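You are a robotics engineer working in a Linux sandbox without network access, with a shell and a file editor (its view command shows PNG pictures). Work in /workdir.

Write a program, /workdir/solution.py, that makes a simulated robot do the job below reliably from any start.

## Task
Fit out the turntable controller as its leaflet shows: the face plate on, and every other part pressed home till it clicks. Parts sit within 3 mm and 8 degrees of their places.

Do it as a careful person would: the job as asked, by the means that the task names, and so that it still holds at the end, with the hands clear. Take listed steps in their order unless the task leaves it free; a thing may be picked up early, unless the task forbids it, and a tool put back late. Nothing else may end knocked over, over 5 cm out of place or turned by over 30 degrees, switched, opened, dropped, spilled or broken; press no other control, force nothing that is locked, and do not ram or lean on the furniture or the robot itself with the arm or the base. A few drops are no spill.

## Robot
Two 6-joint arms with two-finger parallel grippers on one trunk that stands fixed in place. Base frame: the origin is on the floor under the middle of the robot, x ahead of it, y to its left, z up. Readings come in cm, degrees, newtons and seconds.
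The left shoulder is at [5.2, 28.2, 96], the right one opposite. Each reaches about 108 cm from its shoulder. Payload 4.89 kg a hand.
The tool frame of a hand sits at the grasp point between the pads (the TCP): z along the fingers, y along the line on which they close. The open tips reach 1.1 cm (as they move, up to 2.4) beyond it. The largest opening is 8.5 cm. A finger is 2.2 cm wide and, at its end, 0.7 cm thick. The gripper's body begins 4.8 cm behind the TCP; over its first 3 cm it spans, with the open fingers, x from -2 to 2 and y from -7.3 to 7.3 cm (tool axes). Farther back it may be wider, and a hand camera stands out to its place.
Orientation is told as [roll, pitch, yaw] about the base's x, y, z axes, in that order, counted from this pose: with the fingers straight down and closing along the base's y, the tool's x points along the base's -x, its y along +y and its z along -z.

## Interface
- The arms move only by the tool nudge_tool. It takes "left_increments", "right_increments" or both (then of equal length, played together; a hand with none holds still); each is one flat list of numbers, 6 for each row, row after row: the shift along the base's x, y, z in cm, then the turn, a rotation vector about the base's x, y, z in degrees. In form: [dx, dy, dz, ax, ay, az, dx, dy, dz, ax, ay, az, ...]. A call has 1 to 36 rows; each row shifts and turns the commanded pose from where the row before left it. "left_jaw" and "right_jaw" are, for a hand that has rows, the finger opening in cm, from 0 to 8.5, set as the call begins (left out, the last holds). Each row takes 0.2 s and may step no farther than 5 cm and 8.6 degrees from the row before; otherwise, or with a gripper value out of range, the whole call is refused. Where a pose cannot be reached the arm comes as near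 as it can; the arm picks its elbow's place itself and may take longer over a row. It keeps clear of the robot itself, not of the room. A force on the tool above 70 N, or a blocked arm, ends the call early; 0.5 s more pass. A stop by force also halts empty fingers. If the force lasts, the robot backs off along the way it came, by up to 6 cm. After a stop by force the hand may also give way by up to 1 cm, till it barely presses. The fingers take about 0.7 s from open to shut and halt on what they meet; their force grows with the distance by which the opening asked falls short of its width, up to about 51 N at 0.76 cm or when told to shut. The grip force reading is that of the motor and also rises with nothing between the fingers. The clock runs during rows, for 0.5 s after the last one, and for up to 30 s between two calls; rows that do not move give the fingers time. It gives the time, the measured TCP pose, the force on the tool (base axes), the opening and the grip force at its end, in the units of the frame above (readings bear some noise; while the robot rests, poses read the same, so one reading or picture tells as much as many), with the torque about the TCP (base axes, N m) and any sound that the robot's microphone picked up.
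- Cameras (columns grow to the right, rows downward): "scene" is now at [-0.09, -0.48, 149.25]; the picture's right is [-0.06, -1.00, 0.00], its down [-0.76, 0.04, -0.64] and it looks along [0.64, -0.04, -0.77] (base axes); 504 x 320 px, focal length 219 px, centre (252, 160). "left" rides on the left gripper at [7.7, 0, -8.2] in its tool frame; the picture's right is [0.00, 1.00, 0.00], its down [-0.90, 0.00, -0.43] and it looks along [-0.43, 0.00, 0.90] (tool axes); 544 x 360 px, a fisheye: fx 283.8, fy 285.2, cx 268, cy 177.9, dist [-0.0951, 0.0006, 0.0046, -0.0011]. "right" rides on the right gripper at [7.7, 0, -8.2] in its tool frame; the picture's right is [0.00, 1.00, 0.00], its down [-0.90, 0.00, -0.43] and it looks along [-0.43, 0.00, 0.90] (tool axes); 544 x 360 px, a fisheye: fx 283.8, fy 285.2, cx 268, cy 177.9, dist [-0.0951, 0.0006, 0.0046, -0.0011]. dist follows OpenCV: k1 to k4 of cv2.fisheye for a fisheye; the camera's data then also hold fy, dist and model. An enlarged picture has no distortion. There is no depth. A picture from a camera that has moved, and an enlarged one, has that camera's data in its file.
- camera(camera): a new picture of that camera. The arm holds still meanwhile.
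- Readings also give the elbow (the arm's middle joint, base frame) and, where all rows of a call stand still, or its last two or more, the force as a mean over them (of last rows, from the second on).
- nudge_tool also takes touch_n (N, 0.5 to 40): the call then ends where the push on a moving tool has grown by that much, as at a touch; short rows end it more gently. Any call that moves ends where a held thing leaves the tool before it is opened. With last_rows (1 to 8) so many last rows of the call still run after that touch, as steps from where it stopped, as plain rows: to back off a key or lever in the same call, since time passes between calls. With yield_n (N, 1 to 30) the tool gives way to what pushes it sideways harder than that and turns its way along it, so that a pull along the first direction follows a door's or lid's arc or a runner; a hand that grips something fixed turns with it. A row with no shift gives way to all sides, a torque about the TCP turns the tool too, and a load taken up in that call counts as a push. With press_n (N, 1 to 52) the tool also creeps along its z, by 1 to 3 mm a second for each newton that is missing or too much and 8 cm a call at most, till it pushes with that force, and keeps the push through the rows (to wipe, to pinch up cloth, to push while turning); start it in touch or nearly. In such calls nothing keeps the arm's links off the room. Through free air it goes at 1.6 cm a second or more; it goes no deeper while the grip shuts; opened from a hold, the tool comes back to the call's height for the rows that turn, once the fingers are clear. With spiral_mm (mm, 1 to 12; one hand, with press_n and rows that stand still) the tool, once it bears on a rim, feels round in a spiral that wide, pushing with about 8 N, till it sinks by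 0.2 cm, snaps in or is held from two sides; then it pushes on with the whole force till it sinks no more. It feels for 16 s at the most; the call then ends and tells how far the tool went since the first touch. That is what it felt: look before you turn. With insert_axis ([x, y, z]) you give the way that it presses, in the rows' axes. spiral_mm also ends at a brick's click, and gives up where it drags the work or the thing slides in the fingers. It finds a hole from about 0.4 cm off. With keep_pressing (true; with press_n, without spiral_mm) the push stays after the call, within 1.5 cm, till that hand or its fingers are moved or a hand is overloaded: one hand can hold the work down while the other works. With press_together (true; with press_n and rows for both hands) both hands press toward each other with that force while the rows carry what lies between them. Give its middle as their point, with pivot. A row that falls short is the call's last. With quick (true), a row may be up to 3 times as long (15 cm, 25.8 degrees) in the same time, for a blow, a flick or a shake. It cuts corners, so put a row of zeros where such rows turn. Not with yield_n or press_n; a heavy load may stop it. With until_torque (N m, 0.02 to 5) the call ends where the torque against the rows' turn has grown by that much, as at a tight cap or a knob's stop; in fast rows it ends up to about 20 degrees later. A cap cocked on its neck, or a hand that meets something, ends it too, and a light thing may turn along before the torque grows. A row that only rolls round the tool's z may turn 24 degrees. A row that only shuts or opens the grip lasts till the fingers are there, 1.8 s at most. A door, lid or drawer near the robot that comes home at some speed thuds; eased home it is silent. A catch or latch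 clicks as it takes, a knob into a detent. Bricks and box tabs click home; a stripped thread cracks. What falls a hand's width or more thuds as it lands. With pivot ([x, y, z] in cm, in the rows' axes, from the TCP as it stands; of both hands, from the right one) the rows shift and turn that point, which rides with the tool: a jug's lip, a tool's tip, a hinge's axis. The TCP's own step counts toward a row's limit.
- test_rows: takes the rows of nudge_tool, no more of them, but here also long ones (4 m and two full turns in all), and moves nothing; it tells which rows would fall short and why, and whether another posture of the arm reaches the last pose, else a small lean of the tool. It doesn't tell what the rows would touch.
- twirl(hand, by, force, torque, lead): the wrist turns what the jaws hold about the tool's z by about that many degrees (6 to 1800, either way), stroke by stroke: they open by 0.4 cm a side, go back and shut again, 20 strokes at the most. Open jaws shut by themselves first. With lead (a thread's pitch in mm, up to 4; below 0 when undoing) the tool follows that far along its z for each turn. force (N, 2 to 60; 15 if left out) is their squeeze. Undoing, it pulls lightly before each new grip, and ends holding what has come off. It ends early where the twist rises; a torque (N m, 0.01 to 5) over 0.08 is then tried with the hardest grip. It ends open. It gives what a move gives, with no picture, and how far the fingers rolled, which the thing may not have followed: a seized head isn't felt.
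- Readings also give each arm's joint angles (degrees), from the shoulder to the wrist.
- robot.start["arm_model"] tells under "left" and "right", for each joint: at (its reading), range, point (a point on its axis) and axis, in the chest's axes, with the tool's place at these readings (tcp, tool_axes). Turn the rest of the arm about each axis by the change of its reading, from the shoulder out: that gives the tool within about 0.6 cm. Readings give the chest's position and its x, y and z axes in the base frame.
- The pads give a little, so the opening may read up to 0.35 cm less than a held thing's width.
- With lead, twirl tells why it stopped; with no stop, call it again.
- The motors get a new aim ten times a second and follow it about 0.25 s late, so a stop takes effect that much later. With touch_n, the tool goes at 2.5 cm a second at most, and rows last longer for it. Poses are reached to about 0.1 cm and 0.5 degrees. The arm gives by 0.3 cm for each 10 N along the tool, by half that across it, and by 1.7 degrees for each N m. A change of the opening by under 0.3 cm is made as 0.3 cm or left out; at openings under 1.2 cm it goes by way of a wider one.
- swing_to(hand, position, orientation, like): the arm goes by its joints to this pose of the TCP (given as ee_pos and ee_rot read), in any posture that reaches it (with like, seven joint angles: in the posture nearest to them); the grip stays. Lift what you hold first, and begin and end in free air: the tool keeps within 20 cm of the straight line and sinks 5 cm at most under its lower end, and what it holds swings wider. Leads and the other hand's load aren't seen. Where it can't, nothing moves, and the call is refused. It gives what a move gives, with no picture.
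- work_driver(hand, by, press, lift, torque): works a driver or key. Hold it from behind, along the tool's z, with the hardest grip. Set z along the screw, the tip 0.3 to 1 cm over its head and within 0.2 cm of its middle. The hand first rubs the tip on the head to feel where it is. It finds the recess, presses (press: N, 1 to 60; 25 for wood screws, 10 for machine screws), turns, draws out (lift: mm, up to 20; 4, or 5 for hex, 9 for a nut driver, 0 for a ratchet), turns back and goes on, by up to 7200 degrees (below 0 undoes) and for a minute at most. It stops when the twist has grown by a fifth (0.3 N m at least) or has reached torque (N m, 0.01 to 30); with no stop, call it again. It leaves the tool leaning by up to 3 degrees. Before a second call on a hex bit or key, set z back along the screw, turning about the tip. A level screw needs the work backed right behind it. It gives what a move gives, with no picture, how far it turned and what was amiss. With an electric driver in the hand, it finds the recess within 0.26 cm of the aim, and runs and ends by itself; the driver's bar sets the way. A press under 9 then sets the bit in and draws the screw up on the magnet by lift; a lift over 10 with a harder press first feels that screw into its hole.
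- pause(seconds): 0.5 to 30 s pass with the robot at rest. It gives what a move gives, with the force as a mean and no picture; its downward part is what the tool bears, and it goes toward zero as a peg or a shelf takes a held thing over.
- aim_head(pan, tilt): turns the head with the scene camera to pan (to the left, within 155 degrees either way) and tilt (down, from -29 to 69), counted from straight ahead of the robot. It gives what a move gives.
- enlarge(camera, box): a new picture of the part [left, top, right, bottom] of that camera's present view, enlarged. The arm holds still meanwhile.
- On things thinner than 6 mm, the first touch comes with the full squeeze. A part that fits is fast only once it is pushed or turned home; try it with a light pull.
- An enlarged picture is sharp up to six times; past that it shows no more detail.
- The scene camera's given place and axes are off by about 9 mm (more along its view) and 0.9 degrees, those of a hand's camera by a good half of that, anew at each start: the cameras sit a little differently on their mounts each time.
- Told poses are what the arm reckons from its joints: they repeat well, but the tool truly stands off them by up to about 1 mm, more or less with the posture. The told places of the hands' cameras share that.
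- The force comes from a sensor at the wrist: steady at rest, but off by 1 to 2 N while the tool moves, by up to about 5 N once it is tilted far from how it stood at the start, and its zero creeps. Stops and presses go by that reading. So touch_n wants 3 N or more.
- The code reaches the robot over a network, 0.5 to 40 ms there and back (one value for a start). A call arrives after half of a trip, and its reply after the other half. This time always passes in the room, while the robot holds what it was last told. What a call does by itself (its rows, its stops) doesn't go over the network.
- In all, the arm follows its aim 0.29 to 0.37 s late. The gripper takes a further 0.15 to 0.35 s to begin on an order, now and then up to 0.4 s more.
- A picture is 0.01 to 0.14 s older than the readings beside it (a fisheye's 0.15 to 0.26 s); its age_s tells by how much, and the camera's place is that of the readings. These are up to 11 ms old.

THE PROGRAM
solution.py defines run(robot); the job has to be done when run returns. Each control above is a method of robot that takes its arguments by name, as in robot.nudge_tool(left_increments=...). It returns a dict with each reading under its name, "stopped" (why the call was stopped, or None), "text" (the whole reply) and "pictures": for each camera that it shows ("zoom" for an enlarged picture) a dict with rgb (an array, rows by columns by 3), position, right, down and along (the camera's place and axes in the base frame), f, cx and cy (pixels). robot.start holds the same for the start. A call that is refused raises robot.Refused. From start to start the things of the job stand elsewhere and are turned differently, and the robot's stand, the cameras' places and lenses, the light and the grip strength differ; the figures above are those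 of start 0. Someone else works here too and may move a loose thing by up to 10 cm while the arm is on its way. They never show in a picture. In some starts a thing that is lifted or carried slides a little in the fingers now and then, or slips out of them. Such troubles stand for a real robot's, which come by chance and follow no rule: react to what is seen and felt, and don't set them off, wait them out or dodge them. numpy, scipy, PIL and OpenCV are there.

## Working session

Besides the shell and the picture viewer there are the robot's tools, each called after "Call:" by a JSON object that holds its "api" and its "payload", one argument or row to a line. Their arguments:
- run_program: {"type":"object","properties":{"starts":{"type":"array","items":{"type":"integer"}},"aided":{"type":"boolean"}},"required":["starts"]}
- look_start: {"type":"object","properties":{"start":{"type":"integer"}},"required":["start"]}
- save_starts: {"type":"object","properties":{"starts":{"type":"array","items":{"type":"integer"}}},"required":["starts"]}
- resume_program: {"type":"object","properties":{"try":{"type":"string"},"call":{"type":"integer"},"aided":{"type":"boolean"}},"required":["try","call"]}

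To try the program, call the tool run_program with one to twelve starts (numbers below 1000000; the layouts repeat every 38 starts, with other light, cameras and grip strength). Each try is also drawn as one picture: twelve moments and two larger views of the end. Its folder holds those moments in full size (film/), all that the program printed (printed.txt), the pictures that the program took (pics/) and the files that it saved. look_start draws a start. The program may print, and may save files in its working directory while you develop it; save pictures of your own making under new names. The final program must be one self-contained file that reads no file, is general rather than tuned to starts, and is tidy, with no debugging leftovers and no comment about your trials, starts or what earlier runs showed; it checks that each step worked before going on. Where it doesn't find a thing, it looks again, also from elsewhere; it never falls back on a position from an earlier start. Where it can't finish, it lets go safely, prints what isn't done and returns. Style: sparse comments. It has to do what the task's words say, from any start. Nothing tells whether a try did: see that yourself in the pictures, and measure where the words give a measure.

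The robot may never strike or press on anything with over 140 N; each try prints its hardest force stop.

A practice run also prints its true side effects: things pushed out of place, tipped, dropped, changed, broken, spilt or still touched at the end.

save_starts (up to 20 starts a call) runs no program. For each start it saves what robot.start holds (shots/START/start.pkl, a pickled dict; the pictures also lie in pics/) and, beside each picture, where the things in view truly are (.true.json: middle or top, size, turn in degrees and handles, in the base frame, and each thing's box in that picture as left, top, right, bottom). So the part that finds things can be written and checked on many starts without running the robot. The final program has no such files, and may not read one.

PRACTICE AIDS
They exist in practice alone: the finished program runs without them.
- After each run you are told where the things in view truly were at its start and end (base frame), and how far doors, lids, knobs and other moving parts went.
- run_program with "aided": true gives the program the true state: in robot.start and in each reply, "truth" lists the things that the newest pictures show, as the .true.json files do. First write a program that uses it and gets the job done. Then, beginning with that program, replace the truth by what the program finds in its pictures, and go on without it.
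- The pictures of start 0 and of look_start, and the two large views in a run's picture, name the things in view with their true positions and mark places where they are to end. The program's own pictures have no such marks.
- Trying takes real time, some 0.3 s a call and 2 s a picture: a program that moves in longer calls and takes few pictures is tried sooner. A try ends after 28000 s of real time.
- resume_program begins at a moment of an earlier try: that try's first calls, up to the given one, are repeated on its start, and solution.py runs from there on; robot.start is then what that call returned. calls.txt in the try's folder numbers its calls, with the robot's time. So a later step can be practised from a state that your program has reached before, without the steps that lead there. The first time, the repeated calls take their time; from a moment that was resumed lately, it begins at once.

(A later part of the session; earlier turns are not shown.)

Call:
{"api": "run_program", "payload": {
  "starts": [0,2,3,4],
  "aided": true
}}

```text
start 0: the program ran to its end; ended at 1974 s after 1303 calls; force stops 0; side effects: none; picture: runs/022_start0/film.png
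truly, at the start (base frame, cm): controller chassis middle [71.8, -1.3, 78.0], turned 31.0 degrees; face plate middle [47.0, 1.8, 75.6], turned -45.0 degrees; orange relay middle [60.6, 16.9, 76.0], turned -80.0 degrees; fuse carrier middle [82.5, -22.9, 75.5], turned 15.0 degrees; fuse carrier middle [68.8, -25.3, 75.5], turned -143.0 degrees; short terminal plug middle [58.1, -10.5, 75.5], turned -25.0 degrees; long terminal plug middle [48.0, 15.0, 75.5], turned -125.0 degrees; timer module middle [78.9, -12.7, 75.6], turned -172.0 degrees; round capacitor middle [48.9, 8.6, 76.1], turned -30.0 degrees; fluted knob middle [74.2, -30.0, 75.7], turned -115.0 degrees; fluted knob middle [67.5, -20.1, 75.7], turned -134.0 degrees; red lamp lens middle [89.9, -8.2, 75.7], turned -78.0 degrees; purple cloth middle [66.5, 32.8, 75.6], its own corners [[59.0, 42.5, 74.1], [71.1, 37.0, 74.1], [66.6, 22.7, 74.1], [63.5, 23.4, 74.1]], 26% lying open; blue work board middle [67.2, -5.0, 74.4], turned -45.0 degrees; controller leaflet middle [99.9, 7.0, 87.3], turned -39.0 degrees
truly, at the end (base frame, cm): controller chassis middle [71.9, -1.2, 78.0], turned 31.0 degrees; face plate middle [74.3, -5.2, 79.0], turned 31.0 degrees; orange relay middle [63.2, -1.1, 79.8], turned 31.0 degrees; fuse carrier middle [75.4, 6.2, 78.9], turned 31.0 degrees; fuse carrier middle [71.4, 3.9, 78.9], turned 32.0 degrees; short terminal plug middle [65.4, -4.7, 78.9], turned 31.0 degrees; long terminal plug middle [69.9, -2.0, 78.9], turned 31.0 degrees; timer module middle [76.0, 1.7, 79.2], turned -148.0 degrees; round capacitor middle [67.3, 1.4, 79.6], turned 88.0 degrees; fluted knob middle [74.0, -5.4, 80.7], turned -68.0 degrees; fluted knob middle [69.0, -8.4, 80.7], turned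 -61.0 degrees; red lamp lens middle [79.6, -1.9, 80.6], turned -88.0 degrees
harness ['drop']
The relay slipped out of the fingers; looking for it.
The capacitor slipped out of the fingers; looking for it.
The fuse carrier slipped out of the fingers; looking for it.
The fuse carrier slipped out of the fingers; looking for it.
The short plug slipped out of the fingers; looking for it.
The long plug slipped out of the fingers; looking for it.
The timer slipped out of the fingers; looking for it.
The face plate slipped out of the fingers; looking for it.
The face plate was not gripped; looking for it again.
The face plate was not gripped; looking for it again.
The face plate was not gripped; looking for it again.
The face plate was not gripped; looking for it again.
The face plate was not gripped; looking for it again.
The face plate was not gripped; looking for it again.
The face plate was not gripped; looking for it again.
The face plate was not gripped; looking for it again.
The knob slipped out of the fingers; looking for it.
The knob slipped out of the fingers; looking for it.
The lens slipped out of the fingers; looking for it.
All parts are fitted.
calls 1303 t 1973.7 cpu 128

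start 2: the program ran to its end; ended at 1907 s after 1276 calls; force stops 0; side effects: none; picture: runs/022_start2/film.png
truly, at the start (base frame, cm): controller chassis middle [65.1, 0.0, 78.0], turned -45.0 degrees; face plate middle [42.8, 15.8, 75.6], turned -42.0 degrees; orange relay middle [54.8, 28.3, 76.0], turned -18.0 degrees; fuse carrier middle [72.0, -27.1, 75.5], turned -36.0 degrees; fuse carrier middle [84.7, -15.6, 75.5], turned 74.0 degrees; short terminal plug middle [68.5, 10.0, 75.5], turned 52.0 degrees; long terminal plug middle [55.9, 12.1, 75.5], turned -65.0 degrees; timer module middle [89.6, -6.3, 75.6], turned 128.0 degrees; round capacitor middle [50.3, 24.7, 76.1], turned -149.0 degrees; fluted knob middle [93.8, -11.7, 75.7], turned 82.0 degrees; fluted knob middle [68.0, -16.0, 75.7], turned -75.0 degrees; red lamp lens middle [60.5, -16.2, 75.7], turned 19.0 degrees; purple cloth middle [62.9, 36.4, 75.6], its own corners [[55.4, 46.1, 74.1], [67.6, 40.6, 74.1], [63.1, 26.2, 74.1], [59.9, 26.9, 74.1]], 26% lying open; controller leaflet middle [95.5, 12.7, 87.3], turned -51.0 degrees; blue work board middle [63.6, -1.4, 74.4], turned -45.0 degrees
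truly, at the end (base frame, cm): controller chassis middle [65.1, 0.0, 78.0], turned -45.0 degrees; face plate middle [61.9, -3.3, 79.0], turned -45.0 degrees; orange relay middle [63.1, 8.5, 79.8], turned -46.0 degrees; fuse carrier middle [73.2, -1.6, 78.9], turned -44.0 degrees; fuse carrier middle [69.9, 1.7, 79.0], turned -44.0 degrees; short terminal plug middle [60.2, 5.5, 78.9], turned 135.0 degrees; long terminal plug middle [63.9, 1.8, 78.9], turned 135.0 degrees; timer module middle [69.0, -3.3, 79.2], turned 135.0 degrees; round capacitor middle [66.5, 5.1, 79.7], turned 161.0 degrees; fluted knob middle [57.5, 1.1, 80.7], turned 88.0 degrees; fluted knob middle [61.6, -3.0, 80.7], turned -57.0 degrees; red lamp lens middle [66.3, -7.6, 80.6], turned 1.0 degrees; door lever middle [60.9, 90.7, 102.1], turned to -0.0 degrees (shut 0.0, open 40.0)
truly, parts that move: door lever turns from 0 (shut) to 40 (open) degrees: -0 at the start, -0 to -0 on the way, -0 at the end
harness ['drop']
The relay slipped out of the fingers; looking for it.
The capacitor slipped out of the fingers; looking for it.
The fuse carrier slipped out of the fingers; looking for it.
The fuse carrier slipped out of the fingers; looking for it.
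The short plug slipped out of the fingers; looking for it.
The short plug slipped out of the fingers; looking for it.
The long plug slipped out of the fingers; looking for it.
The timer slipped out of the fingers; looking for it.
The timer slipped out of the fingers; looking for it.
The face plate slipped out of the fingers; looking for it.
The knob was not gripped; looking for it again.
The knob slipped out of the fingers; looking for it.
The knob slipped out of the fingers; looking for it.
The lens slipped out of the fingers; looking for it.
All parts are fitted.
calls 1276 t 1907.2 cpu 102

start 3: the program ran to its end; ended at 2007 s after 1330 calls; force stops 0; side effects: none; picture: runs/022_start3/film.png
truly, at the start (base frame, cm): controller chassis middle [75.2, 5.2, 78.0], turned -44.0 degrees; face plate middle [53.6, 10.3, 75.6], turned -44.0 degrees; orange relay middle [53.4, 18.9, 76.0], turned 112.0 degrees; fuse carrier middle [72.9, -15.7, 75.5], turned 137.0 degrees; fuse carrier middle [92.4, -7.7, 75.5], turned -63.0 degrees; short terminal plug middle [61.1, 22.0, 75.5], turned 95.0 degrees; long terminal plug middle [62.0, 31.2, 75.5], turned -152.0 degrees; timer module middle [83.9, -7.7, 75.6], turned 135.0 degrees; round capacitor middle [74.5, 22.7, 76.1], turned -87.0 degrees; fluted knob middle [86.9, -11.4, 75.7], turned -139.0 degrees; fluted knob middle [76.7, -18.6, 75.7], turned 97.0 degrees; red lamp lens middle [99.1, -0.9, 75.7], turned 43.0 degrees; purple cloth middle [70.0, 43.4, 75.6], its own corners [[62.5, 53.1, 74.1], [74.6, 47.6, 74.1], [70.2, 33.3, 74.1], [67.0, 34.0, 74.1]], 26% lying open; blue work board middle [73.8, 3.7, 74.4], turned -44.0 degrees; controller leaflet middle [99.9, 22.8, 87.3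], turned -59.0 degrees
truly, at the end (base frame, cm): controller chassis middle [75.3, 5.1, 78.0], turned -44.0 degrees; face plate middle [72.1, 1.8, 79.0], turned -44.0 degrees; orange relay middle [73.3, 13.6, 79.8], turned 135.0 degrees; fuse carrier middle [83.4, 3.7, 78.9], turned 136.0 degrees; fuse carrier middle [80.1, 6.9, 78.9], turned -43.0 degrees; short terminal plug middle [70.3, 10.6, 78.9], turned 136.0 degrees; long terminal plug middle [74.1, 7.0, 78.9], turned 136.0 degrees; timer module middle [79.2, 1.9, 79.2], turned 136.0 degrees; round capacitor middle [76.7, 10.2, 79.7], turned -11.0 degrees; fluted knob middle [67.7, 6.2, 80.7], turned -110.0 degrees; fluted knob middle [71.8, 2.1, 80.7], turned -135.0 degrees; red lamp lens middle [76.5, -2.5, 80.6], turned 39.0 degrees
harness ['drop']
The relay slipped out of the fingers; looking for it.
The capacitor slipped out of the fingers; looking for it.
The fuse carrier slipped out of the fingers; looking for it.
The fuse carrier slipped out of the fingers; looking for it.
The short plug slipped out of the fingers; looking for it.
The long plug slipped out of the fingers; looking for it.
The timer slipped out of the fingers; looking for it.
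The face plate slipped out of the fingers; looking for it.
The knob slipped out of the fingers; looking for it.
The knob slipped out of the fingers; looking for it.
The lens slipped out of the fingers; looking for it.
All parts are fitted.
calls 1330 t 2007.2 cpu 99

start 4: the program ran to its end; ended at 1645 s after 1163 calls; force stops 0; side effects: none; picture: runs/022_start4/film.png
truly, at the start (base frame, cm): controller chassis middle [65.4, -0.8, 78.0], turned -45.0 degrees; face plate middle [43.8, 4.4, 75.6], turned -45.0 degrees; orange relay middle [54.8, 25.3, 76.0], turned -172.0 degrees; fuse carrier middle [83.5, -14.1, 75.5], turned -59.0 degrees; fuse carrier middle [71.9, -17.8, 75.5], turned -54.0 degrees; short terminal plug middle [50.7, 23.9, 75.5], turned -38.0 degrees; long terminal plug middle [52.7, 17.0, 75.5], turned 1.0 degrees; timer module middle [94.8, -12.8, 75.6], turned 138.0 degrees; round capacitor middle [42.4, 14.3, 76.1], turned -24.0 degrees; fluted knob middle [62.0, -19.0, 75.7], turned 158.0 degrees; fluted knob middle [71.8, -25.5, 75.7], turned 11.0 degrees; red lamp lens middle [86.5, -3.9, 75.7], turned 85.0 degrees; purple cloth middle [62.9, 36.4, 75.6], its own corners [[55.4, 46.1, 74.1], [67.6, 40.6, 74.1], [63.1, 26.2, 74.1], [59.9, 26.9, 74.1]], 26% lying open; blue work board middle [64.0, -2.2, 74.4], turned -45.0 degrees
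truly, at the end (base frame, cm): controller chassis middle [65.4, -0.7, 78.0], turned -45.0 degrees; face plate middle [54.6, -4.5, 75.6], turned -45.0 degrees; orange relay middle [63.4, 7.7, 79.8], turned -45.0 degrees; fuse carrier middle [73.5, -2.2, 78.9], turned 136.0 degrees; fuse carrier middle [70.2, 1.0, 78.9], turned -44.0 degrees; short terminal plug middle [60.4, 4.8, 78.9], turned 135.0 degrees; long terminal plug middle [64.1, 1.1, 78.9], turned -44.0 degrees; timer module middle [69.3, -3.9, 79.2], turned 136.0 degrees; round capacitor middle [66.8, 4.4, 79.7], turned 58.0 degrees; fluted knob middle [62.0, -19.0, 75.7], turned 158.0 degrees; fluted knob middle [71.7, -26.2, 75.7], turned 12.0 degrees; red lamp lens middle [86.5, -3.9, 75.7], turned 85.0 degrees
harness ['drop']
The relay slipped out of the fingers; looking for it.
The capacitor slipped out of the fingers; looking for it.
The fuse carrier slipped out of the fingers; looking for it.
The fuse carrier slipped out of the fingers; looking for it.
The fuse carrier slipped out of the fingers; looking for it.
The short plug slipped out of the fingers; looking for it.
The short plug slipped out of the fingers; looking for it.
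The long plug slipped out of the fingers; looking for it.
The timer slipped out of the fingers; looking for it.
The face plate slipped out of the fingers; looking for it.
Stopped: GiveUp('the face plate could not be fitted')
Not fitted: face plate, knob, knob, lens
calls 1163 t 1644.7 cpu 114
```

```bash
cd /workdir && python3 tr.py runs/022_start4 | awk '/DROP face plate/{f=1} f' | head -90; echo ------; python3 tr.py runs/022_start0 | awk '/DROP face plate/{f=1} f' | head -70; for s in 0 2 3 4; do python3 tr.py runs/022_start$s | grep -c PLUCK; done
```

```text
907 NOTE DROP face plate
903 907 insert Slipped()
927 SEARCH face plate True
909 927 recover None
927 PLAN face plate at [54.3 -4.5 74.7] tilt 2 None cpu 0.7
945 SEARCH face plate True
927 945 recover None
945 PLAN face plate at [54.6 -4.4 74.9] tilt 2 None cpu 0.6
963 SEARCH face plate True
945 963 recover None
963 PLAN face plate at [54.3 -4.5 74.7] tilt 2 None cpu 0.6
981 SEARCH face plate True
963 981 recover None
981 PLAN face plate at [54.4 -4.5 74.7] tilt 2 None cpu 0.6
999 SEARCH face plate True
981 999 recover None
999 PLAN face plate at [54.5 -4.6 74.8] tilt 2 None cpu 0.7
1017 SEARCH face plate True
999 1017 recover None
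1017 PLAN face plate at [54.3 -4.4 74.7] tilt 1 None cpu 0.7
1035 SEARCH face plate True
1017 1035 recover None
1035 PLAN face plate at [54.6 -4.2 75.1] tilt 2 None cpu 0.7
1053 SEARCH face plate True
1035 1053 recover None
1053 PLAN face plate at [54.5 -4.6 74.8] tilt 2 None cpu 0.7
1071 SEARCH face plate True
1053 1071 recover None
1071 PLAN face plate at [54.3 -4.4 74.7] tilt 2 None cpu 0.7
1089 SEARCH face plate True
1071 1089 recover None
1089 PLAN face plate at [54.3 -4.4 74.7] tilt 2 None cpu 0.7
1107 SEARCH face plate True
1089 1107 recover None
1107 PLAN face plate at [54.7 -4.3 75.1] tilt 2 None cpu 0.8
1125 SEARCH face plate True
1107 1125 recover None
1125 PLAN face plate at [54.3 -4.4 74.8] tilt 1 None cpu 0.8
1143 SEARCH face plate True
1125 1143 recover None
1143 PLAN face plate at [54.4 -4.5 74.7] tilt 2 None cpu 0.7
1161 SEARCH face plate True
1143 1161 recover None
------
754 NOTE DROP face plate
750 754 insert Slipped()
774 SEARCH face plate True
756 774 recover None
775 PLAN face plate at [61.6 -5.1 80.4] tilt 5 ('right', 'lean 5/0', 'w 4.0', 'gape 5.7', 'seat', array([74.3, -5.2, 78.2])) cpu 0.2
775 782 pick False
800 SEARCH face plate True
782 800 recover None
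818 calib [ 0.17  0.12  0.39  0.43 -0.1   0.09] 0.015
819 PLAN face plate at [61.7 -4.8 79.5] tilt 5 ('left', 'lean 5/0', 'w 4.0', 'gape 4.8', 'seat', array([74.3, -5.1, 78.2])) cpu 7.4
819 830 pick False
852 SEARCH face plate True
830 852 recover None
853 PLAN face plate at [63.4 -7.5 77.8] tilt 20 ('right', 'lean 20/0', 'w 4.0', 'gape 5.7', 'seat', array([74.3, -5.2, 78.2])) cpu 0.2
853 860 pick False
879 SEARCH face plate True
860 879 recover None
882 PLAN face plate at [63.4 -7.4 77.8] tilt 20 ('left', 'lean 20/0', 'w 4.0', 'gape 5.7', 'seat', array([74.3, -5.2, 78.2])) cpu 0.2
885 885 confirm False
882 885 pick False
905 SEARCH face plate True
885 905 recover None
906 PLAN face plate at [62.1 -7.1 80.5] tilt 1 ('right', 'lean 1/0', 'w 4.0', 'gape 5.7', 'seat', array([74.3, -5.2, 78.2])) cpu 0.2
906 916 pick False
935 SEARCH face plate True
916 935 recover None
938 PLAN face plate at [62.  -6.7 80.1] tilt 3 ('left', 'lean 3/0', 'w 4.0', 'gape 5.7', 'seat', array([74.3, -5.2, 78.2])) cpu 0.1
938 948 pick False
969 SEARCH face plate True
948 969 recover None
970 PLAN face plate at [62.1 -6.7 80.1] tilt 3 ('right', 'lean 3/0', 'w 4.0', 'gape 5.7', 'seat', array([74.3, -5.2, 78.2])) cpu 0.2
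970 980 pick False
999 SEARCH face plate True
980 999 recover None
1000 PLAN face plate at [63.3 -7.4 77.8] tilt 20 ('right', 'lean 42/22', 'w 4.0', 'gape 5.7', 'seat', array([74.3, -5.1, 78.2])) cpu 0.2
1000 1007 pick False
1026 SEARCH face plate True
1007 1026 recover None
1029 PLAN face plate at [63.  -7.2 78.1] tilt 17 ('left', 'lean 24/8', 'w 4.0', 'gape 5.7', 'seat', array([74.3, -5.2, 78.2])) cpu 0.2
1038 1050 insert False
1062 NOTE check face plate False False True (array([0.07, 0.04, 1.06]), 0.88)
1062 1068 inspect black [ 67.2 -19.8  75.5] True
1069 PLAN knob at [ 67.5 -20.1  74.9] tilt 0 ('right', 'lean 0/0', 'w 2.2', 'gape 3.9', 'seat', array([69. , -8.3, 79.8])) cpu 3.4
1082 NOTE DROP knob
1078 1082 insert Slipped()
1093 1099 inspect black [ 71.2 -15.7  76.7] True
1099 SEARCH knob True
1084 1099 recover None
1100 PLAN knob at [ 71.5 -16.9  76.5] tilt 179 ('right', 'lean 61/30', 'w 2.2', 'gape 3.9', 'board 90', array([ 66.7, -19.8,  76. ])) cpu 1.4
1119 PLAN knob at [ 66.7 -19.8  76. ] tilt 90 ('right', 'lean 30/60', 'w 2.2', 'gape 3.9', 'board 0', array([ 58.6, -12. ,  74.9])) cpu 0.6
1139 PLAN knob at [ 58.7 -12.   74.9] tilt 0 ('right', 'lean 0/0', 'w 2.2', 'gape 3.9', 'seat', array([69. , -8.4, 79.9])) cpu 3.6
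1159 1763 r6 press_n=17 spiral_mm=4 [68.96 -8.41 82.68] [ -1.   1. 121.] F [1. 1. 2.] w 2.2 the right tool went since the firs heard: snap it sank and bears again, or is hel
1172 NOTE check knob True False True (array([0.02, 0.04, 1.25]), 0.89)
1184 1190 inspect black [ 73.8 -29.3  75.5] True
1191 PLAN knob at [ 74.2 -30.   74.9] tilt 0 ('right', 'lean 0/0', 'w 2.2', 'gape 3.9', 'seat', array([74. , -5.4, 79.9])) cpu 2.2
1204 NOTE DROP knob
1200 1204 insert Slipped()
1224 SEARCH knob True
1206 1224 recover None
1231 1872 r6 press_n=38 [74.01 -5.35 83.88] [-0. -0. 31.] F [-7. -4. 39.] w 0.0 heard: snap
1224 1233 push True
1242 NOTE check knob True True True (array([0.02, 0.03, 1.11]), 0.91)
1242 1248 inspect red [90.  -8.2 75.5] True
1249 PLAN lens at [89.9 -8.2 74.9] tilt 2 ('right', 'lean 5/8', 'w 1.7', 'gape 3.4', 'seat', array([79.6, -2. , 79.7])) cpu 3.0
1265 NOTE DROP lens
1261 1265 line_up Slipped()
1258 1265 insert Slipped()
1285 SEARCH lens True
1267 1285 recover None
1290 1953 r6 press_n=17 [79.67 -1.88 83.76] [-0. -0. 31.] F [-5. -2. 18.] w 0.0 heard: snap
0
1
0
0
```

View /workdir/runs/022_start4/film.png

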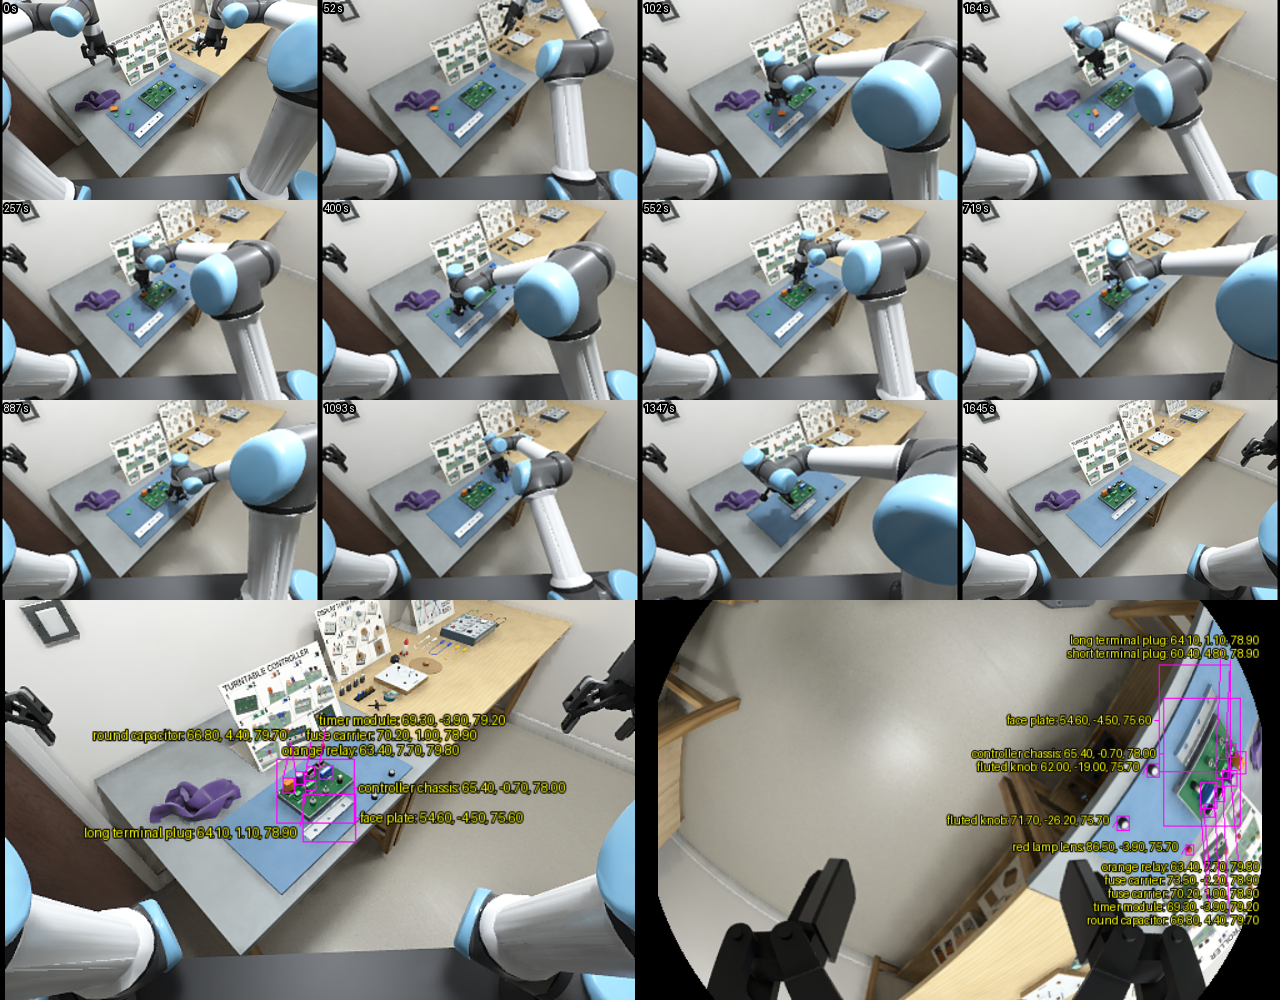

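```bash
cd /workdir && cat src/h_pose.py src/i_find.py lg.py
```

```text
# ---------------------------------------------------------------- how a part lies

def resting_turns(kind):
    """The ways in which a part can rest on a level top, heading aside."""
    turns = [np.eye(3), turn(X, 90), turn(X, 180)]
    return turns if kind.round else turns + [turn(Y, 90)]


def trial_turns(kind):
    """Orientations to try, and which of them are resting ones."""
    resting = [turn(Z, yaw) @ R for R in resting_turns(kind) for yaw in range(0, 360, 6)]
    n = np.arange(500)
    angles = np.column_stack([n * 137.508, np.degrees(np.arccos(1 - (2 * n + 1) / len(n))), 0 * n])
    angles = np.vstack([angles + (0, 0, roll) for roll in range(0, 1 if kind.round else 180, 10)])
    turns = np.concatenate([resting, Rotation.from_euler("ZYZ", angles, degrees=True).as_matrix()])
    return turns, np.arange(len(turns)) < len(resting)


def apart(kind, R, others):
    """The angles between one orientation and others, counting a part's symmetry."""
    agree = others[..., :, 2] @ R[:, 2]
    if not kind.round:
        agree = np.minimum(agree, np.abs(others[..., :, 0] @ R[:, 0]))
    return np.degrees(np.arccos(np.clip(agree, -1, 1)))


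def touching_planes(view, outline):
    """Planes through the camera that touch an outline, as rows of normal and offset."""
    t = np.arange(24) * np.pi / 12
    ways = np.column_stack([np.cos(t), np.sin(t)])
    reach = outline @ ways.T
    normals = unit(np.column_stack([view.f * ways, ways @ view.centre - reach.max(0)])) @ view.T[:3, :3].T
    return np.column_stack([normals, normals @ view.eye])[view.shows(outline[reach.argmax(0)], 1)]


def loss(gap):
    """A patch may be too large, by a shadow or a neighbour, more often than too small."""
    return np.log1p((gap / 0.06) ** 2) * np.where(gap > 0, 1, 1.5)


def likely_poses(kind, planes, count):
    """The poses, each unlike the others, in which a part fills the space between the planes best."""
    turns, resting = trial_turns(kind)
    normals = planes[:, :3]
    room = planes[:, 3] - (np.float32(normals @ turns) @ np.float32(kind.corners.T)).max(2)
    weight = np.ones_like(room)
    for width in (0.3, 0.15, 0.08, 0.08):
        H = (weight @ (normals[:, :, None] * normals[:, None]).reshape(-1, 9)).reshape(-1, 3, 3)
        places = np.linalg.solve(H + 1e-9 * np.eye(3), ((weight * room) @ normals)[..., None])[..., 0]
        gap = room - places @ normals.T
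        weight = np.where(gap > 0, 1, 1.5) / (1 + (gap / width) ** 2)
    cost, poses = loss(gap).mean(1), []
    for free in (resting.copy(), ~resting):
        for _ in range(count):
            if free.any():
                best = np.flatnonzero(free)[cost[free].argmin()]
                poses.append(pose(turns[best], places[best]))
                free &= apart(kind, turns[best], turns) > 25
    return poses


def at_rest(kind, T):
    """The resting pose nearest to T, and how far it is turned from T."""
    up = T[2, :3]
    ways = [Z, -Z] + ([unit(up * (1, 1, 0))] if kind.round else [X, -X, Y, -Y])
    way = T[:3, :3] @ max(ways, key=lambda w: w @ up)
    R = swing(way, Z) @ T[:3, :3]
    return pose(R, carry(T, kind.middle) - R @ kind.middle), angle(way, Z)


def lowest(kind, T):
    return carry(T, kind.corners)[:, 2].min()


def end_marks(kind, T, view):
    """How well the ends that face the camera agree with a light top and a plain foot: -1 to 1."""
    facing = unit(view.eye - T[:3, 3]) @ T[:3, 2]
    if kind.colour not in ("purple", "black") or not kind.round or abs(facing) < 0.2:
        return 0.0
    t = np.arange(12) * np.pi / 6
    ring = 0.55 * np.column_stack([np.cos(t), np.sin(t), 0 * t]) + (0, 0, kind.size[2] * (facing > 0))
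    pixels, scale = view.project(carry(T, ring))[None], view.scale(T[:3, 3])
    if kind.colour == "purple":
        light = view.sample(pixels, colour_mask(view, "purple", scale)) == 0
    else:
        light = view.sample(pixels).mean(2) > 0.68 * view.sample(pixels, surroundings(view, scale)).mean(2)
    return (2 * light.mean() - 1) * np.sign(facing)


def twins(kind, T):
    """The poses that give a part much the same outline as pose T."""
    turns = [np.eye(3), turn(X, 180)]
    if kind.colour == "white":
        turns += [turn(Y, 180), turn(Z, 180)]
    elif not kind.round and abs(kind.size[0] - kind.size[2]) < 0.9:
        turns += [turn(Y, 90), turn(Y, -90)]
    return [T @ pose(R, kind.middle - R @ kind.middle) for R in turns]


def read_part(names, views, point, levels, guesses=()):
    """Which of these kinds of part lies at the point, and how: a list of (score, name, pose), best first.

    levels: the heights on which it may rest. Guesses come with a part that fell among the chassis' fittings.
    """
    colour, fallen = KINDS[names[0]].colour, bool(guesses)
    bounds = []
    for strict in (False, True) if colour == "black" or fallen else (False,):
        outlines = [(v, outline_near(v, colour, point, 1.5, strict)) for v in views]
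        planes = [touching_planes(v, outline) for v, outline in outlines if outline is not None]
        if len(planes) > 1 and sum(map(len, planes)) > 12:
            bounds.append(np.vstack(planes))
    readings = []
    for name in names:
        kind, tried = KINDS[name], []
        starts = [T for planes in bounds for T in likely_poses(kind, planes, 3)]
        if fallen:
            starts = [U for T in starts for U in twins(kind, T) if colour != "white" or U[2, 2] > 0]
            starts += [T for T in guesses if np.linalg.norm(carry(T, kind.middle) - point) < kind.radius + 0.5]
        for T in starts:
            if any(np.linalg.norm(T - U) < 0.2 for U in tried):
                continue
            tried.append(T)
            T, support = match(kind.shape, T, views, (0.25, 0.14, 0.08, 0.04, 0.025)[not fallen:], (0.5, 15))
            corners = carry(T, kind.corners)
            misfit = min((loss(p[:, 3] - (p[:, :3] @ corners.T).max(1)).mean() for p in bounds), default=3)
            adrift = np.abs(lowest(kind, T) - np.array(levels)).min()
            adrift *= not (fallen and levels[0] < lowest(kind, T) < levels[1])
            score = support - (0.06 if fallen else 0.12) * misfit - 0.2 * min(adrift, 1)
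            score -= (0.02 if fallen else 0.06) * min(at_rest(kind, T)[1] / 8, 1)
            readings.append((score + 0.1 * np.mean([end_marks(kind, T, v) for v in views]), name, T))
    return sorted(readings, key=lambda reading: -reading[0])

# ---------------------------------------------------------------- finding things

BOARD = Shape(0.6).frame((0, 0, 0), BOARD_SIZE[:2], (1, 0), (0, 1))
PANEL = Shape(0.5).frame((0, 14.85, 0), (42, 29.7), (0, 1))
LYING_BACK = SHEET @ pose(turn(X, 90))


def firm_match(shape, T, views, spread, give, enough=0.68):
    """Matches from several starting points, within spread of T, till one fits well."""
    sigmas = [s for s in (0.8, 0.5, 0.3) if s <= spread] + [0.16, 0.09, 0.05, 0.03]
    best = T, 0.0
    for way in (0 * X, X, -X, Y, -Y, X + Y, X - Y, Y - X, -X - Y):
        trial = match(shape, shifted(T, 0.6 * spread * way), views, sigmas, give, T)
        best = max(best, trial, key=lambda fit: fit[1])
        if best[1] > enough:
            break
    return best


def board_in_scene(picture, level):
    """How far off its size the work board seems, and its rough pose; the camera's cast is not known."""
    view, best = View(picture), (np.inf, None)
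    scale = view.f / 110
    for view.cast in np.mgrid[-0.2:0.21:0.1, -0.2:0.21:0.1].reshape(2, -1).T:
        green = colour_mask(view, "green", scale)
        greens = [c for c in blobs(green, scale, 2.0) if 90 < footprint(view.on_level(c, level))[1].prod() < 500]
        for outline in blobs(colour_mask(view, "board", scale) | green, scale, 1.5):
            if any(cv2.pointPolygonTest(outline, tuple(c.mean(0)), False) > 0 for c in greens):
                T, size = footprint(view.on_level(outline, level))
                misfit = np.linalg.norm(size - BOARD_SIZE[:2]) + 5 * np.linalg.norm(view.cast)
                best = min(best, (misfit, T), key=lambda fit: fit[0])
    return best


def facing_away(T):
    return T if T[:2, 1] @ T[:2, 3] > 0 else T @ pose(turn(Z, 180))


def find_board(views, guess):
    """The work board's pose, from the blue patches that lie on a guess at it."""
    points = [np.zeros((0, 3))]
    for view in views:
        scale = view.scale(view.on_level(view.centre, guess[2, 3]))
        for outline in blobs(colour_mask(view, "board", scale), scale, 2.5):
            patch = view.on_level(outline, guess[2, 3])
            if (np.abs(carry(inverse(guess), patch.mean(0))[:2]) < (33, 17)).all():
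                points.append(patch)
    if len(points) > 1:
        T, size = footprint(np.vstack(points))
        guess = facing_away(T) if np.linalg.norm(size - BOARD_SIZE[:2]) < 5 else guess
    give = (5, 5, 0.001), (0.001, 0.001, 8)
    return match(BOARD, guess, views, (1.5, 0.8, 0.4, 0.2, 0.1), give, judge=board_edge)[0]


def board_edge(edges, colour):
    """Favours edges with the board's blue on the inside alone."""
    blue = np.linalg.norm(tint(colour) - edges.view.cast - BOARD_TINT, axis=2) < 0.14
    return 0.05 + (blue[:, :-4] & ~blue[:, 4:]) * 0.95


def find_chassis(shape, views, board):
    """The chassis' pose from its green circuit board, in the view that shows most of that."""
    level, found = board[2, 3], []
    for view in views:
        scale = view.scale(view.on_level(view.centre, level))
        for outline in blobs(colour_mask(view, "green", scale), scale, 1.0):
            T, size = footprint(view.on_level(outline, level + PCB))
            if size.prod() > 120 and (np.abs(carry(inverse(board), T[:3, 3])[:2]) < (36, 20)).all():
                found.append((np.linalg.norm(size - (20.4, 13.8)), shifted(T, -PCB * Z), size, view))
    best = None, 0.45
    for _, T, size, view in sorted(found, key=lambda entry: entry[0])[:3]:
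        for yaw in (0, 180):
            guess = T @ pose(turn(Z, yaw)) @ pose(p=(0, min(size[1] - 13.8, 0) / 2, 0))
            best = max(best, firm_match(shape, guess, [view], 0.8, (1.5, (0.7, 0.7, 8)), 0.6), key=lambda fit: fit[1])
        if best[1] > 0.6:
            break
    return best[0]


def find_leaflet(views, board):
    """The leaflet stands behind the board: a bright, printed panel that leans back."""
    edge, out = PANEL.rows[::4, :3], np.cross(PANEL.rows[::4, 3:6], Z)
    out *= np.sign(((edge - (0, 14.85, 0)) * out).sum(1))[:, None]
    low = edge[:, 1] < 20
    rings = carry(LYING_BACK, np.stack([edge[low] + d * out[low] for d in (-0.6, 0.6, -4.5, 2.2)]))
    maps = []
    for view in views:
        scale = view.scale(view.on_level(view.centre, board[2, 3]))
        light = np.log(cv2.GaussianBlur(view.soft.min(2), (0, 0), 0.25 * scale) + 8)
        busy = np.abs(cv2.Laplacian(np.log(view.soft.mean(2) + 8), -1, ksize=3)) > 0.12
        busy = np.minimum(4 * cv2.blur(np.float32(busy), (int(2 * scale) + 1,) * 2), 1)
        blue = cv2.dilate(colour_mask(view, "board", scale), np.ones((5, 5), np.uint8))
        maps.append(np.dstack([light, busy, blue, view.unblocked()]).astype(np.float32))

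    def best_of(T, xs, ys, yaws):
        places = np.array([carry(T, (x, y, 0)) for x in xs for y in ys])
        best = -1, T
        for R in (T[:3, :3] @ turn(Z, yaw) for yaw in yaws):
            total, count = 0, 20
            for view, layers in zip(views, maps):
                pixels = view.project((rings @ R.T)[:, None] + places[None, :, None])
                light, busy, blue, free = np.moveaxis([view.sample(ring, layers) for ring in pixels], -1, 0)
                seen = view.shows(pixels[:2]).all(0) * free[0] * free[1]
                step = np.clip((light[0] - light[1]) / 0.15, -1, 1) * (1 - blue[1])
                total = total + (seen * (step + view.shows(pixels[2:]).all(0) * (busy[2] - busy[3]))).sum(1)
                count = count + seen.sum(1)
            score = total / count
            best = max(best, (score.max(), pose(R, places[score.argmax()])), key=lambda fit: fit[0])
        return best

    table = board @ pose(p=(0, 0, -BOARD_SIZE[2]))
    _, T = best_of(table, np.arange(-30, 31, 1.5), np.arange(24, 42), range(-28, 29, 4))
    score, T = best_of(T, np.arange(-2, 2.1, 0.4), np.arange(-1.2, 1.3, 0.2), np.arange(-3, 3.1, 0.75))
    return T if score > 0.45 else None


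def cloth_boxes(views, board):
    """Columns that hold the cloth: a purple heap, much larger than a part."""
    grid = np.array([(x, y, 1.0) for x in range(-51, 52, 3) for y in range(-21, 46, 3)])
    votes = np.zeros(len(grid))
    for view in views:
        scale = view.scale(view.on_level(view.centre, board[2, 3]))
        heaps = [c for c in blobs(colour_mask(view, "purple", scale), scale) if cv2.contourArea(c) > 22 * scale ** 2]
        mask = cv2.fillPoly(np.zeros(view.rgb.shape[:2], np.float32), [np.int32(c) for c in heaps], 1)
        points = carry(board, grid)
        pixels = view.project(points)
        seen = view.shows(pixels) & ~hidden(points, view.eye, view.blockers)
        votes += seen * (view.sample(pixels[None], mask)[0] - 0.6)
    return np.vstack([np.zeros((0, 15))] + [box(p, (3, 3, 7), board) for p in grid[votes > 0]])


def sightings(views, board, extent):
    """Patches that may be loose parts, as colour, place and for the plate a pose; the likeliest come first."""
    level, found = board[2, 3], []
    for view in views:
        scale = view.scale(view.on_level(view.centre, level))
        for colour in ("orange", "purple", "black", "green", "blue", "red"):
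            for outline in blobs(colour_mask(view, colour, scale), scale, 0.6 if colour == "black" else 0.35):
                points = view.on_level(outline, level + 0.6)
                T, size = footprint(points)
                near = (np.abs(carry(inverse(board), T[:3, 3])[:2] - (0, 4)) < (extent, 25)).all()
                if near and size[1] > 0.8 and size[0] < 8 and hidden(points, view.eye, view.blockers).mean() < 0.6:
                    whole = view.shows(outline, 1).all()
                    found.append((colour, T[:3, 3], None, min(size.prod(), 3) * (1 if whole else 0.1)))
        found += [("white", T[:3, 3] + 0.75 * Z, T, size[0] ** 4) for T, size in plate_guesses(view, board, level)]
    groups = []
    for entry in sorted(found, key=lambda entry: -entry[3]):
        if entry[0] == "black" and groups and groups[0][0][0] == "white":
            if (np.abs(carry(inverse(groups[0][0][2]), entry[1])[:2]) < (9, 1.8)).all():
                continue
        reach = 9 if entry[0] == "white" else 1.8
        group = next((g for g in groups if g[0][0] == entry[0] and np.linalg.norm(g[0][1] - entry[1]) < reach), None)
        groups.append([entry]) if group is None else group.append(entry)
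    groups.sort(key=lambda group: -sum(entry[3] for entry in group))
    return [(g[0][0], np.average([e[1] for e in g], 0, [e[3] for e in g]), g[0][2]) for g in groups]


def plate_guesses(view, board, level):
    """Poses of long white patches on the board."""
    scale = view.scale(view.on_level(view.centre, level))
    inside = np.zeros(view.rgb.shape[:2], np.uint8)
    corners = carry(board, [(x * 30.3, y * 14.3, 0) for x, y in ((1, 1), (1, -1), (-1, -1), (-1, 1))])
    cv2.fillConvexPoly(inside, np.int32(view.project(corners)), 1)
    for outline in blobs(colour_mask(view, "white", scale) & inside, scale, 2.0):
        T, size = footprint(view.on_level(outline, level + KINDS["face plate"].size[2]))
        if 8 < size[0] < 23 and 3 < size[1] < 6.5 and not hidden(T[None, :3, 3], view.eye, view.blockers)[0]:
            yield pose(T[:3, :3], (*T[:2, 3], level)), size


def read_plate(views, guess):
    """The face plate's poses near a guess, either way round: a list of (score, name, pose), best first."""
    shape, give = KINDS["face plate"].shape, ((3, 3, 1), (3, 3, 10))
    starts = [guess @ pose(p=(x, 0, 0)) for x in (0, -1.5, 1.5, -3, 3, -4.5, 4.5)]
    T = max((match(shape, S, views, (0.6, 0.35, 0.2, 0.1), give) for S in starts), key=lambda fit: fit[1])[0]
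    fits = [match(shape, T @ pose(turn(Z, yaw)), views, (0.15, 0.08, 0.04, 0.03), (1, 5)) for yaw in (0, 180)]
    return sorted(((support, "face plate", T) for T, support in fits), key=lambda reading: -reading[0])


def calibration(shape, views, T):
    """The camera's true seat on its mount and the chassis' pose, from views of the chassis; and the misfit."""
    marks = np.array([(x, y, z) for x in (-8, 8) for y in (-6, 6) for z in (PCB, SHOULDER)])
    fits = [(view, *firm_match(shape, T, [view], 0.8, (1.5, (0.8, 0.8, 2)))) for view in views]
    fits = [(view, match(shape, U, [view], (0.05, 0.03))[0]) for view, U, support in fits if support > 0.55]
    seen = [(view, view.project(carry(U, marks))) for view, U in fits]

    def six(x):
        return pose(Rotation.from_rotvec(x[3:], degrees=True).as_matrix(), x[:3])

    def misfit(x):
        errors = [x[:3] / 5, x[3:5] / 0.15, x[5:6] / 5, x[6:] / 0.6]
        for view, pixels in seen:
            view.T = view.told @ six(x[6:])
            errors.append((view.project(carry(T @ six(x[:6]), marks)) - pixels).ravel() / view.scale(T[:3, 3]) / 0.05)
        return np.concatenate(errors)

    best = least_squares(misfit, np.zeros(12), loss="soft_l1")
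    return six(best.x[6:]), T @ six(best.x[:6]), 0.05 * best.fun[12:].std() if len(seen) > 2 else np.inf


CHASSIS_GIVE = (1, 1, 0.3), (0.4, 0.4, 4)


def changes(before, after):
    """How a view differs from an earlier one from the same station: 1 where it may be by a shadow, else 2."""
    marks = [(x, y, RIM) for x in (-10, 10) for y in (-7, 7)]
    H = cv2.getPerspectiveTransform(*(np.float32(v.project(carry(v.chassis, marks))) for v in (before, after)))
    old = cv2.warpPerspective(before.soft, H, tuple(after.size.tolist()), borderMode=cv2.BORDER_REPLICATE)
    old, new = old * np.median((after.soft + 4) / (old + 4), axis=(0, 1)), after.soft
    nearest = np.clip(new, cv2.erode(old, None), cv2.dilate(old, None))
    changed = np.abs(np.log((new + 12) / (nearest + 12))).max(2) > 0.13
    shadow = ((new < old) & (new > 0.35 * old)).all(2) & (np.linalg.norm(tint(new) - tint(old), axis=2) < 0.2)
    news = np.uint8(changed) + (changed & ~shadow)
    size = 2 * int(0.2 * after.scale(after.chassis[:3, 3])) + 1
    news = cv2.morphologyEx(news, cv2.MORPH_OPEN, np.ones((3, 3), np.uint8))
    return cv2.morphologyEx(news, cv2.MORPH_CLOSE, np.ones((size, size), np.uint8))


def fallen_at(colour, views, chassis):
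    """The place on or beside the chassis at which the views agree on something new of this colour, or None."""
    grid = np.mgrid[-15:15.1:0.3, -12:12.1:0.3, 0.7:6.8:0.55].reshape(3, -1).T
    over = (np.abs(grid[:, :2]) < (11, 7.7)).all(1)
    grid = carry(chassis, grid[np.where(over, grid[:, 2] > PCB + 0.4, grid[:, 2] < 2)])
    votes = np.zeros(len(grid))
    for view in views:
        scale = view.scale(chassis[:3, 3])
        mask = sum(0.5 * colour_mask(view, colour, scale, strict) for strict in (False, True))
        pixels = view.project(grid)
        column, row = np.int32(np.clip(pixels, 0, view.size - 1)).T
        votes += np.sqrt(cv2.GaussianBlur(mask, (0, 0), 0.5 * scale)[row, column]) * view.shows(pixels) / len(views)
    return grid[votes.argmax()] if votes.max() > 0.45 else None
from dev import *
import glob,os,sys
NM={'fuse carrier':'fuse carrier','timer module':'timer','fluted knob':'knob','red lamp lens':'lens','orange relay':'relay','short terminal plug':'short plug','long terminal plug':'long plug','round capacitor':'capacitor','face plate':'face plate'}
class Run:
    def __init__(s,d):
        s.d=d if os.path.exists(d) else sorted(glob.glob(f'runs/*_start{d}'))[-1]; s.log,s.truth=pickle.load(open(s.d+'/log.pkl','rb'))
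        fs=sorted((f for f in glob.glob(s.d+'/pics/*.png') if not os.path.basename(f).startswith('000')),key=lambda f:int(os.path.basename(f).split('_')[0]))
        ns=[int(l.split()[0]) for l in open(s.d+'/calls.txt') if l.split()[3] in('camera','enlarge')]
        if len(ns)!=len(fs): print('pics',len(fs),'calls',len(ns))
        s.pics=dict(zip(ns,fs))
    def view(s,p):
        v=View(loadpic(s.pics[p['n']]),np.eye(4),p['blockers'],p['cast']); v.T=p['T']; v.n=p['n']; return v
    def calls(s,name): return [e for e in s.log if e[0]=='call' and e[3]==name]
    def notes(s,name): return [e for e in s.log if e[0]=='note' and e[3]==name]
    def near(s,p): return min((t for t in s.truth if t['name'] in NM),key=lambda t:np.linalg.norm(np.array(t['centre'])-p))
    def G(s,n): return next((pose(turn(Z,t['yaw']),(*t['centre'][:2],t['foot_top_z'][0])) for t in s.truth if t['name']==n),None)
    def im(s,n): return cv2.imread(s.pics[n])
def survey_report(r,full=False):
    print('==',r.d)
    for e in r.calls('calibration'): print(' calib n',e[1],'t',e[2],to6(e[5][0]).round(2),'misfit %.3f'%e[5][2])
    for e in r.notes('map')[:1]:
        for n,T in zip(('blue work board','controller chassis','controller leaflet'),e[4:7]):
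            if r.G(n) is not None: print(' ',n[-7:],T is not None and to6(inverse(r.G(n))@T)[[0,1,2,5]].round(2),end='')
        print(' cloth',len(e[7]))
    last=None; got=[]
    for e in r.log:
        if e[0]=='move' and e[10]: print('  stop',e[1],e[3],e[10],e[6])
        if e[0]=='call' and e[3] in('read_part','read_plate'): last=e
        if e[0]=='call' and e[3]=='inspect':
            p=e[4][1]; t=r.near(p['point']); dist=np.linalg.norm(p['point']-t['centre']); R=last and last[5]
            if e[5] and R:
                sc,n,T=R[0]; k=KINDS[n]; off=carry(T,k.middle)-t['centre']; got.append(t); nv=len(last[4][1 if last[3]=='read_part' else 0])
                bad=n!=NM[t['name']] or np.abs(off).max()>.25 or abs(angle(T[:3,2],Z)-t['tilt'])>4 or lead(R)<.1 and n!='face plate' or sc<.25
                if full or bad or nv>2: print(f"  n{e[1]} {t['name'][:12]:12} {n:12} views {nv} sc {sc:.2f} lead {lead(R):.2f} tilt {angle(T[:3,2],Z):.0f}/{t['tilt']}",off.round(2),'BAD' if bad else '')
            else: print(f"  n{e[6]}-{e[1]} dropped {p['colour']}",p['point'].round(1),t['name'],'%.1f'%dist,R and '%.2f'%R[0][0])
            last=None
    for t in r.truth:
        if t['name'] in NM and not any(np.linalg.norm(np.subtract(t['centre'],g['centre']))<1 for g in got): print('  MISSED',t)
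if __name__=='__main__':
    for d in sys.argv[1:]: survey_report(Run(d))
```

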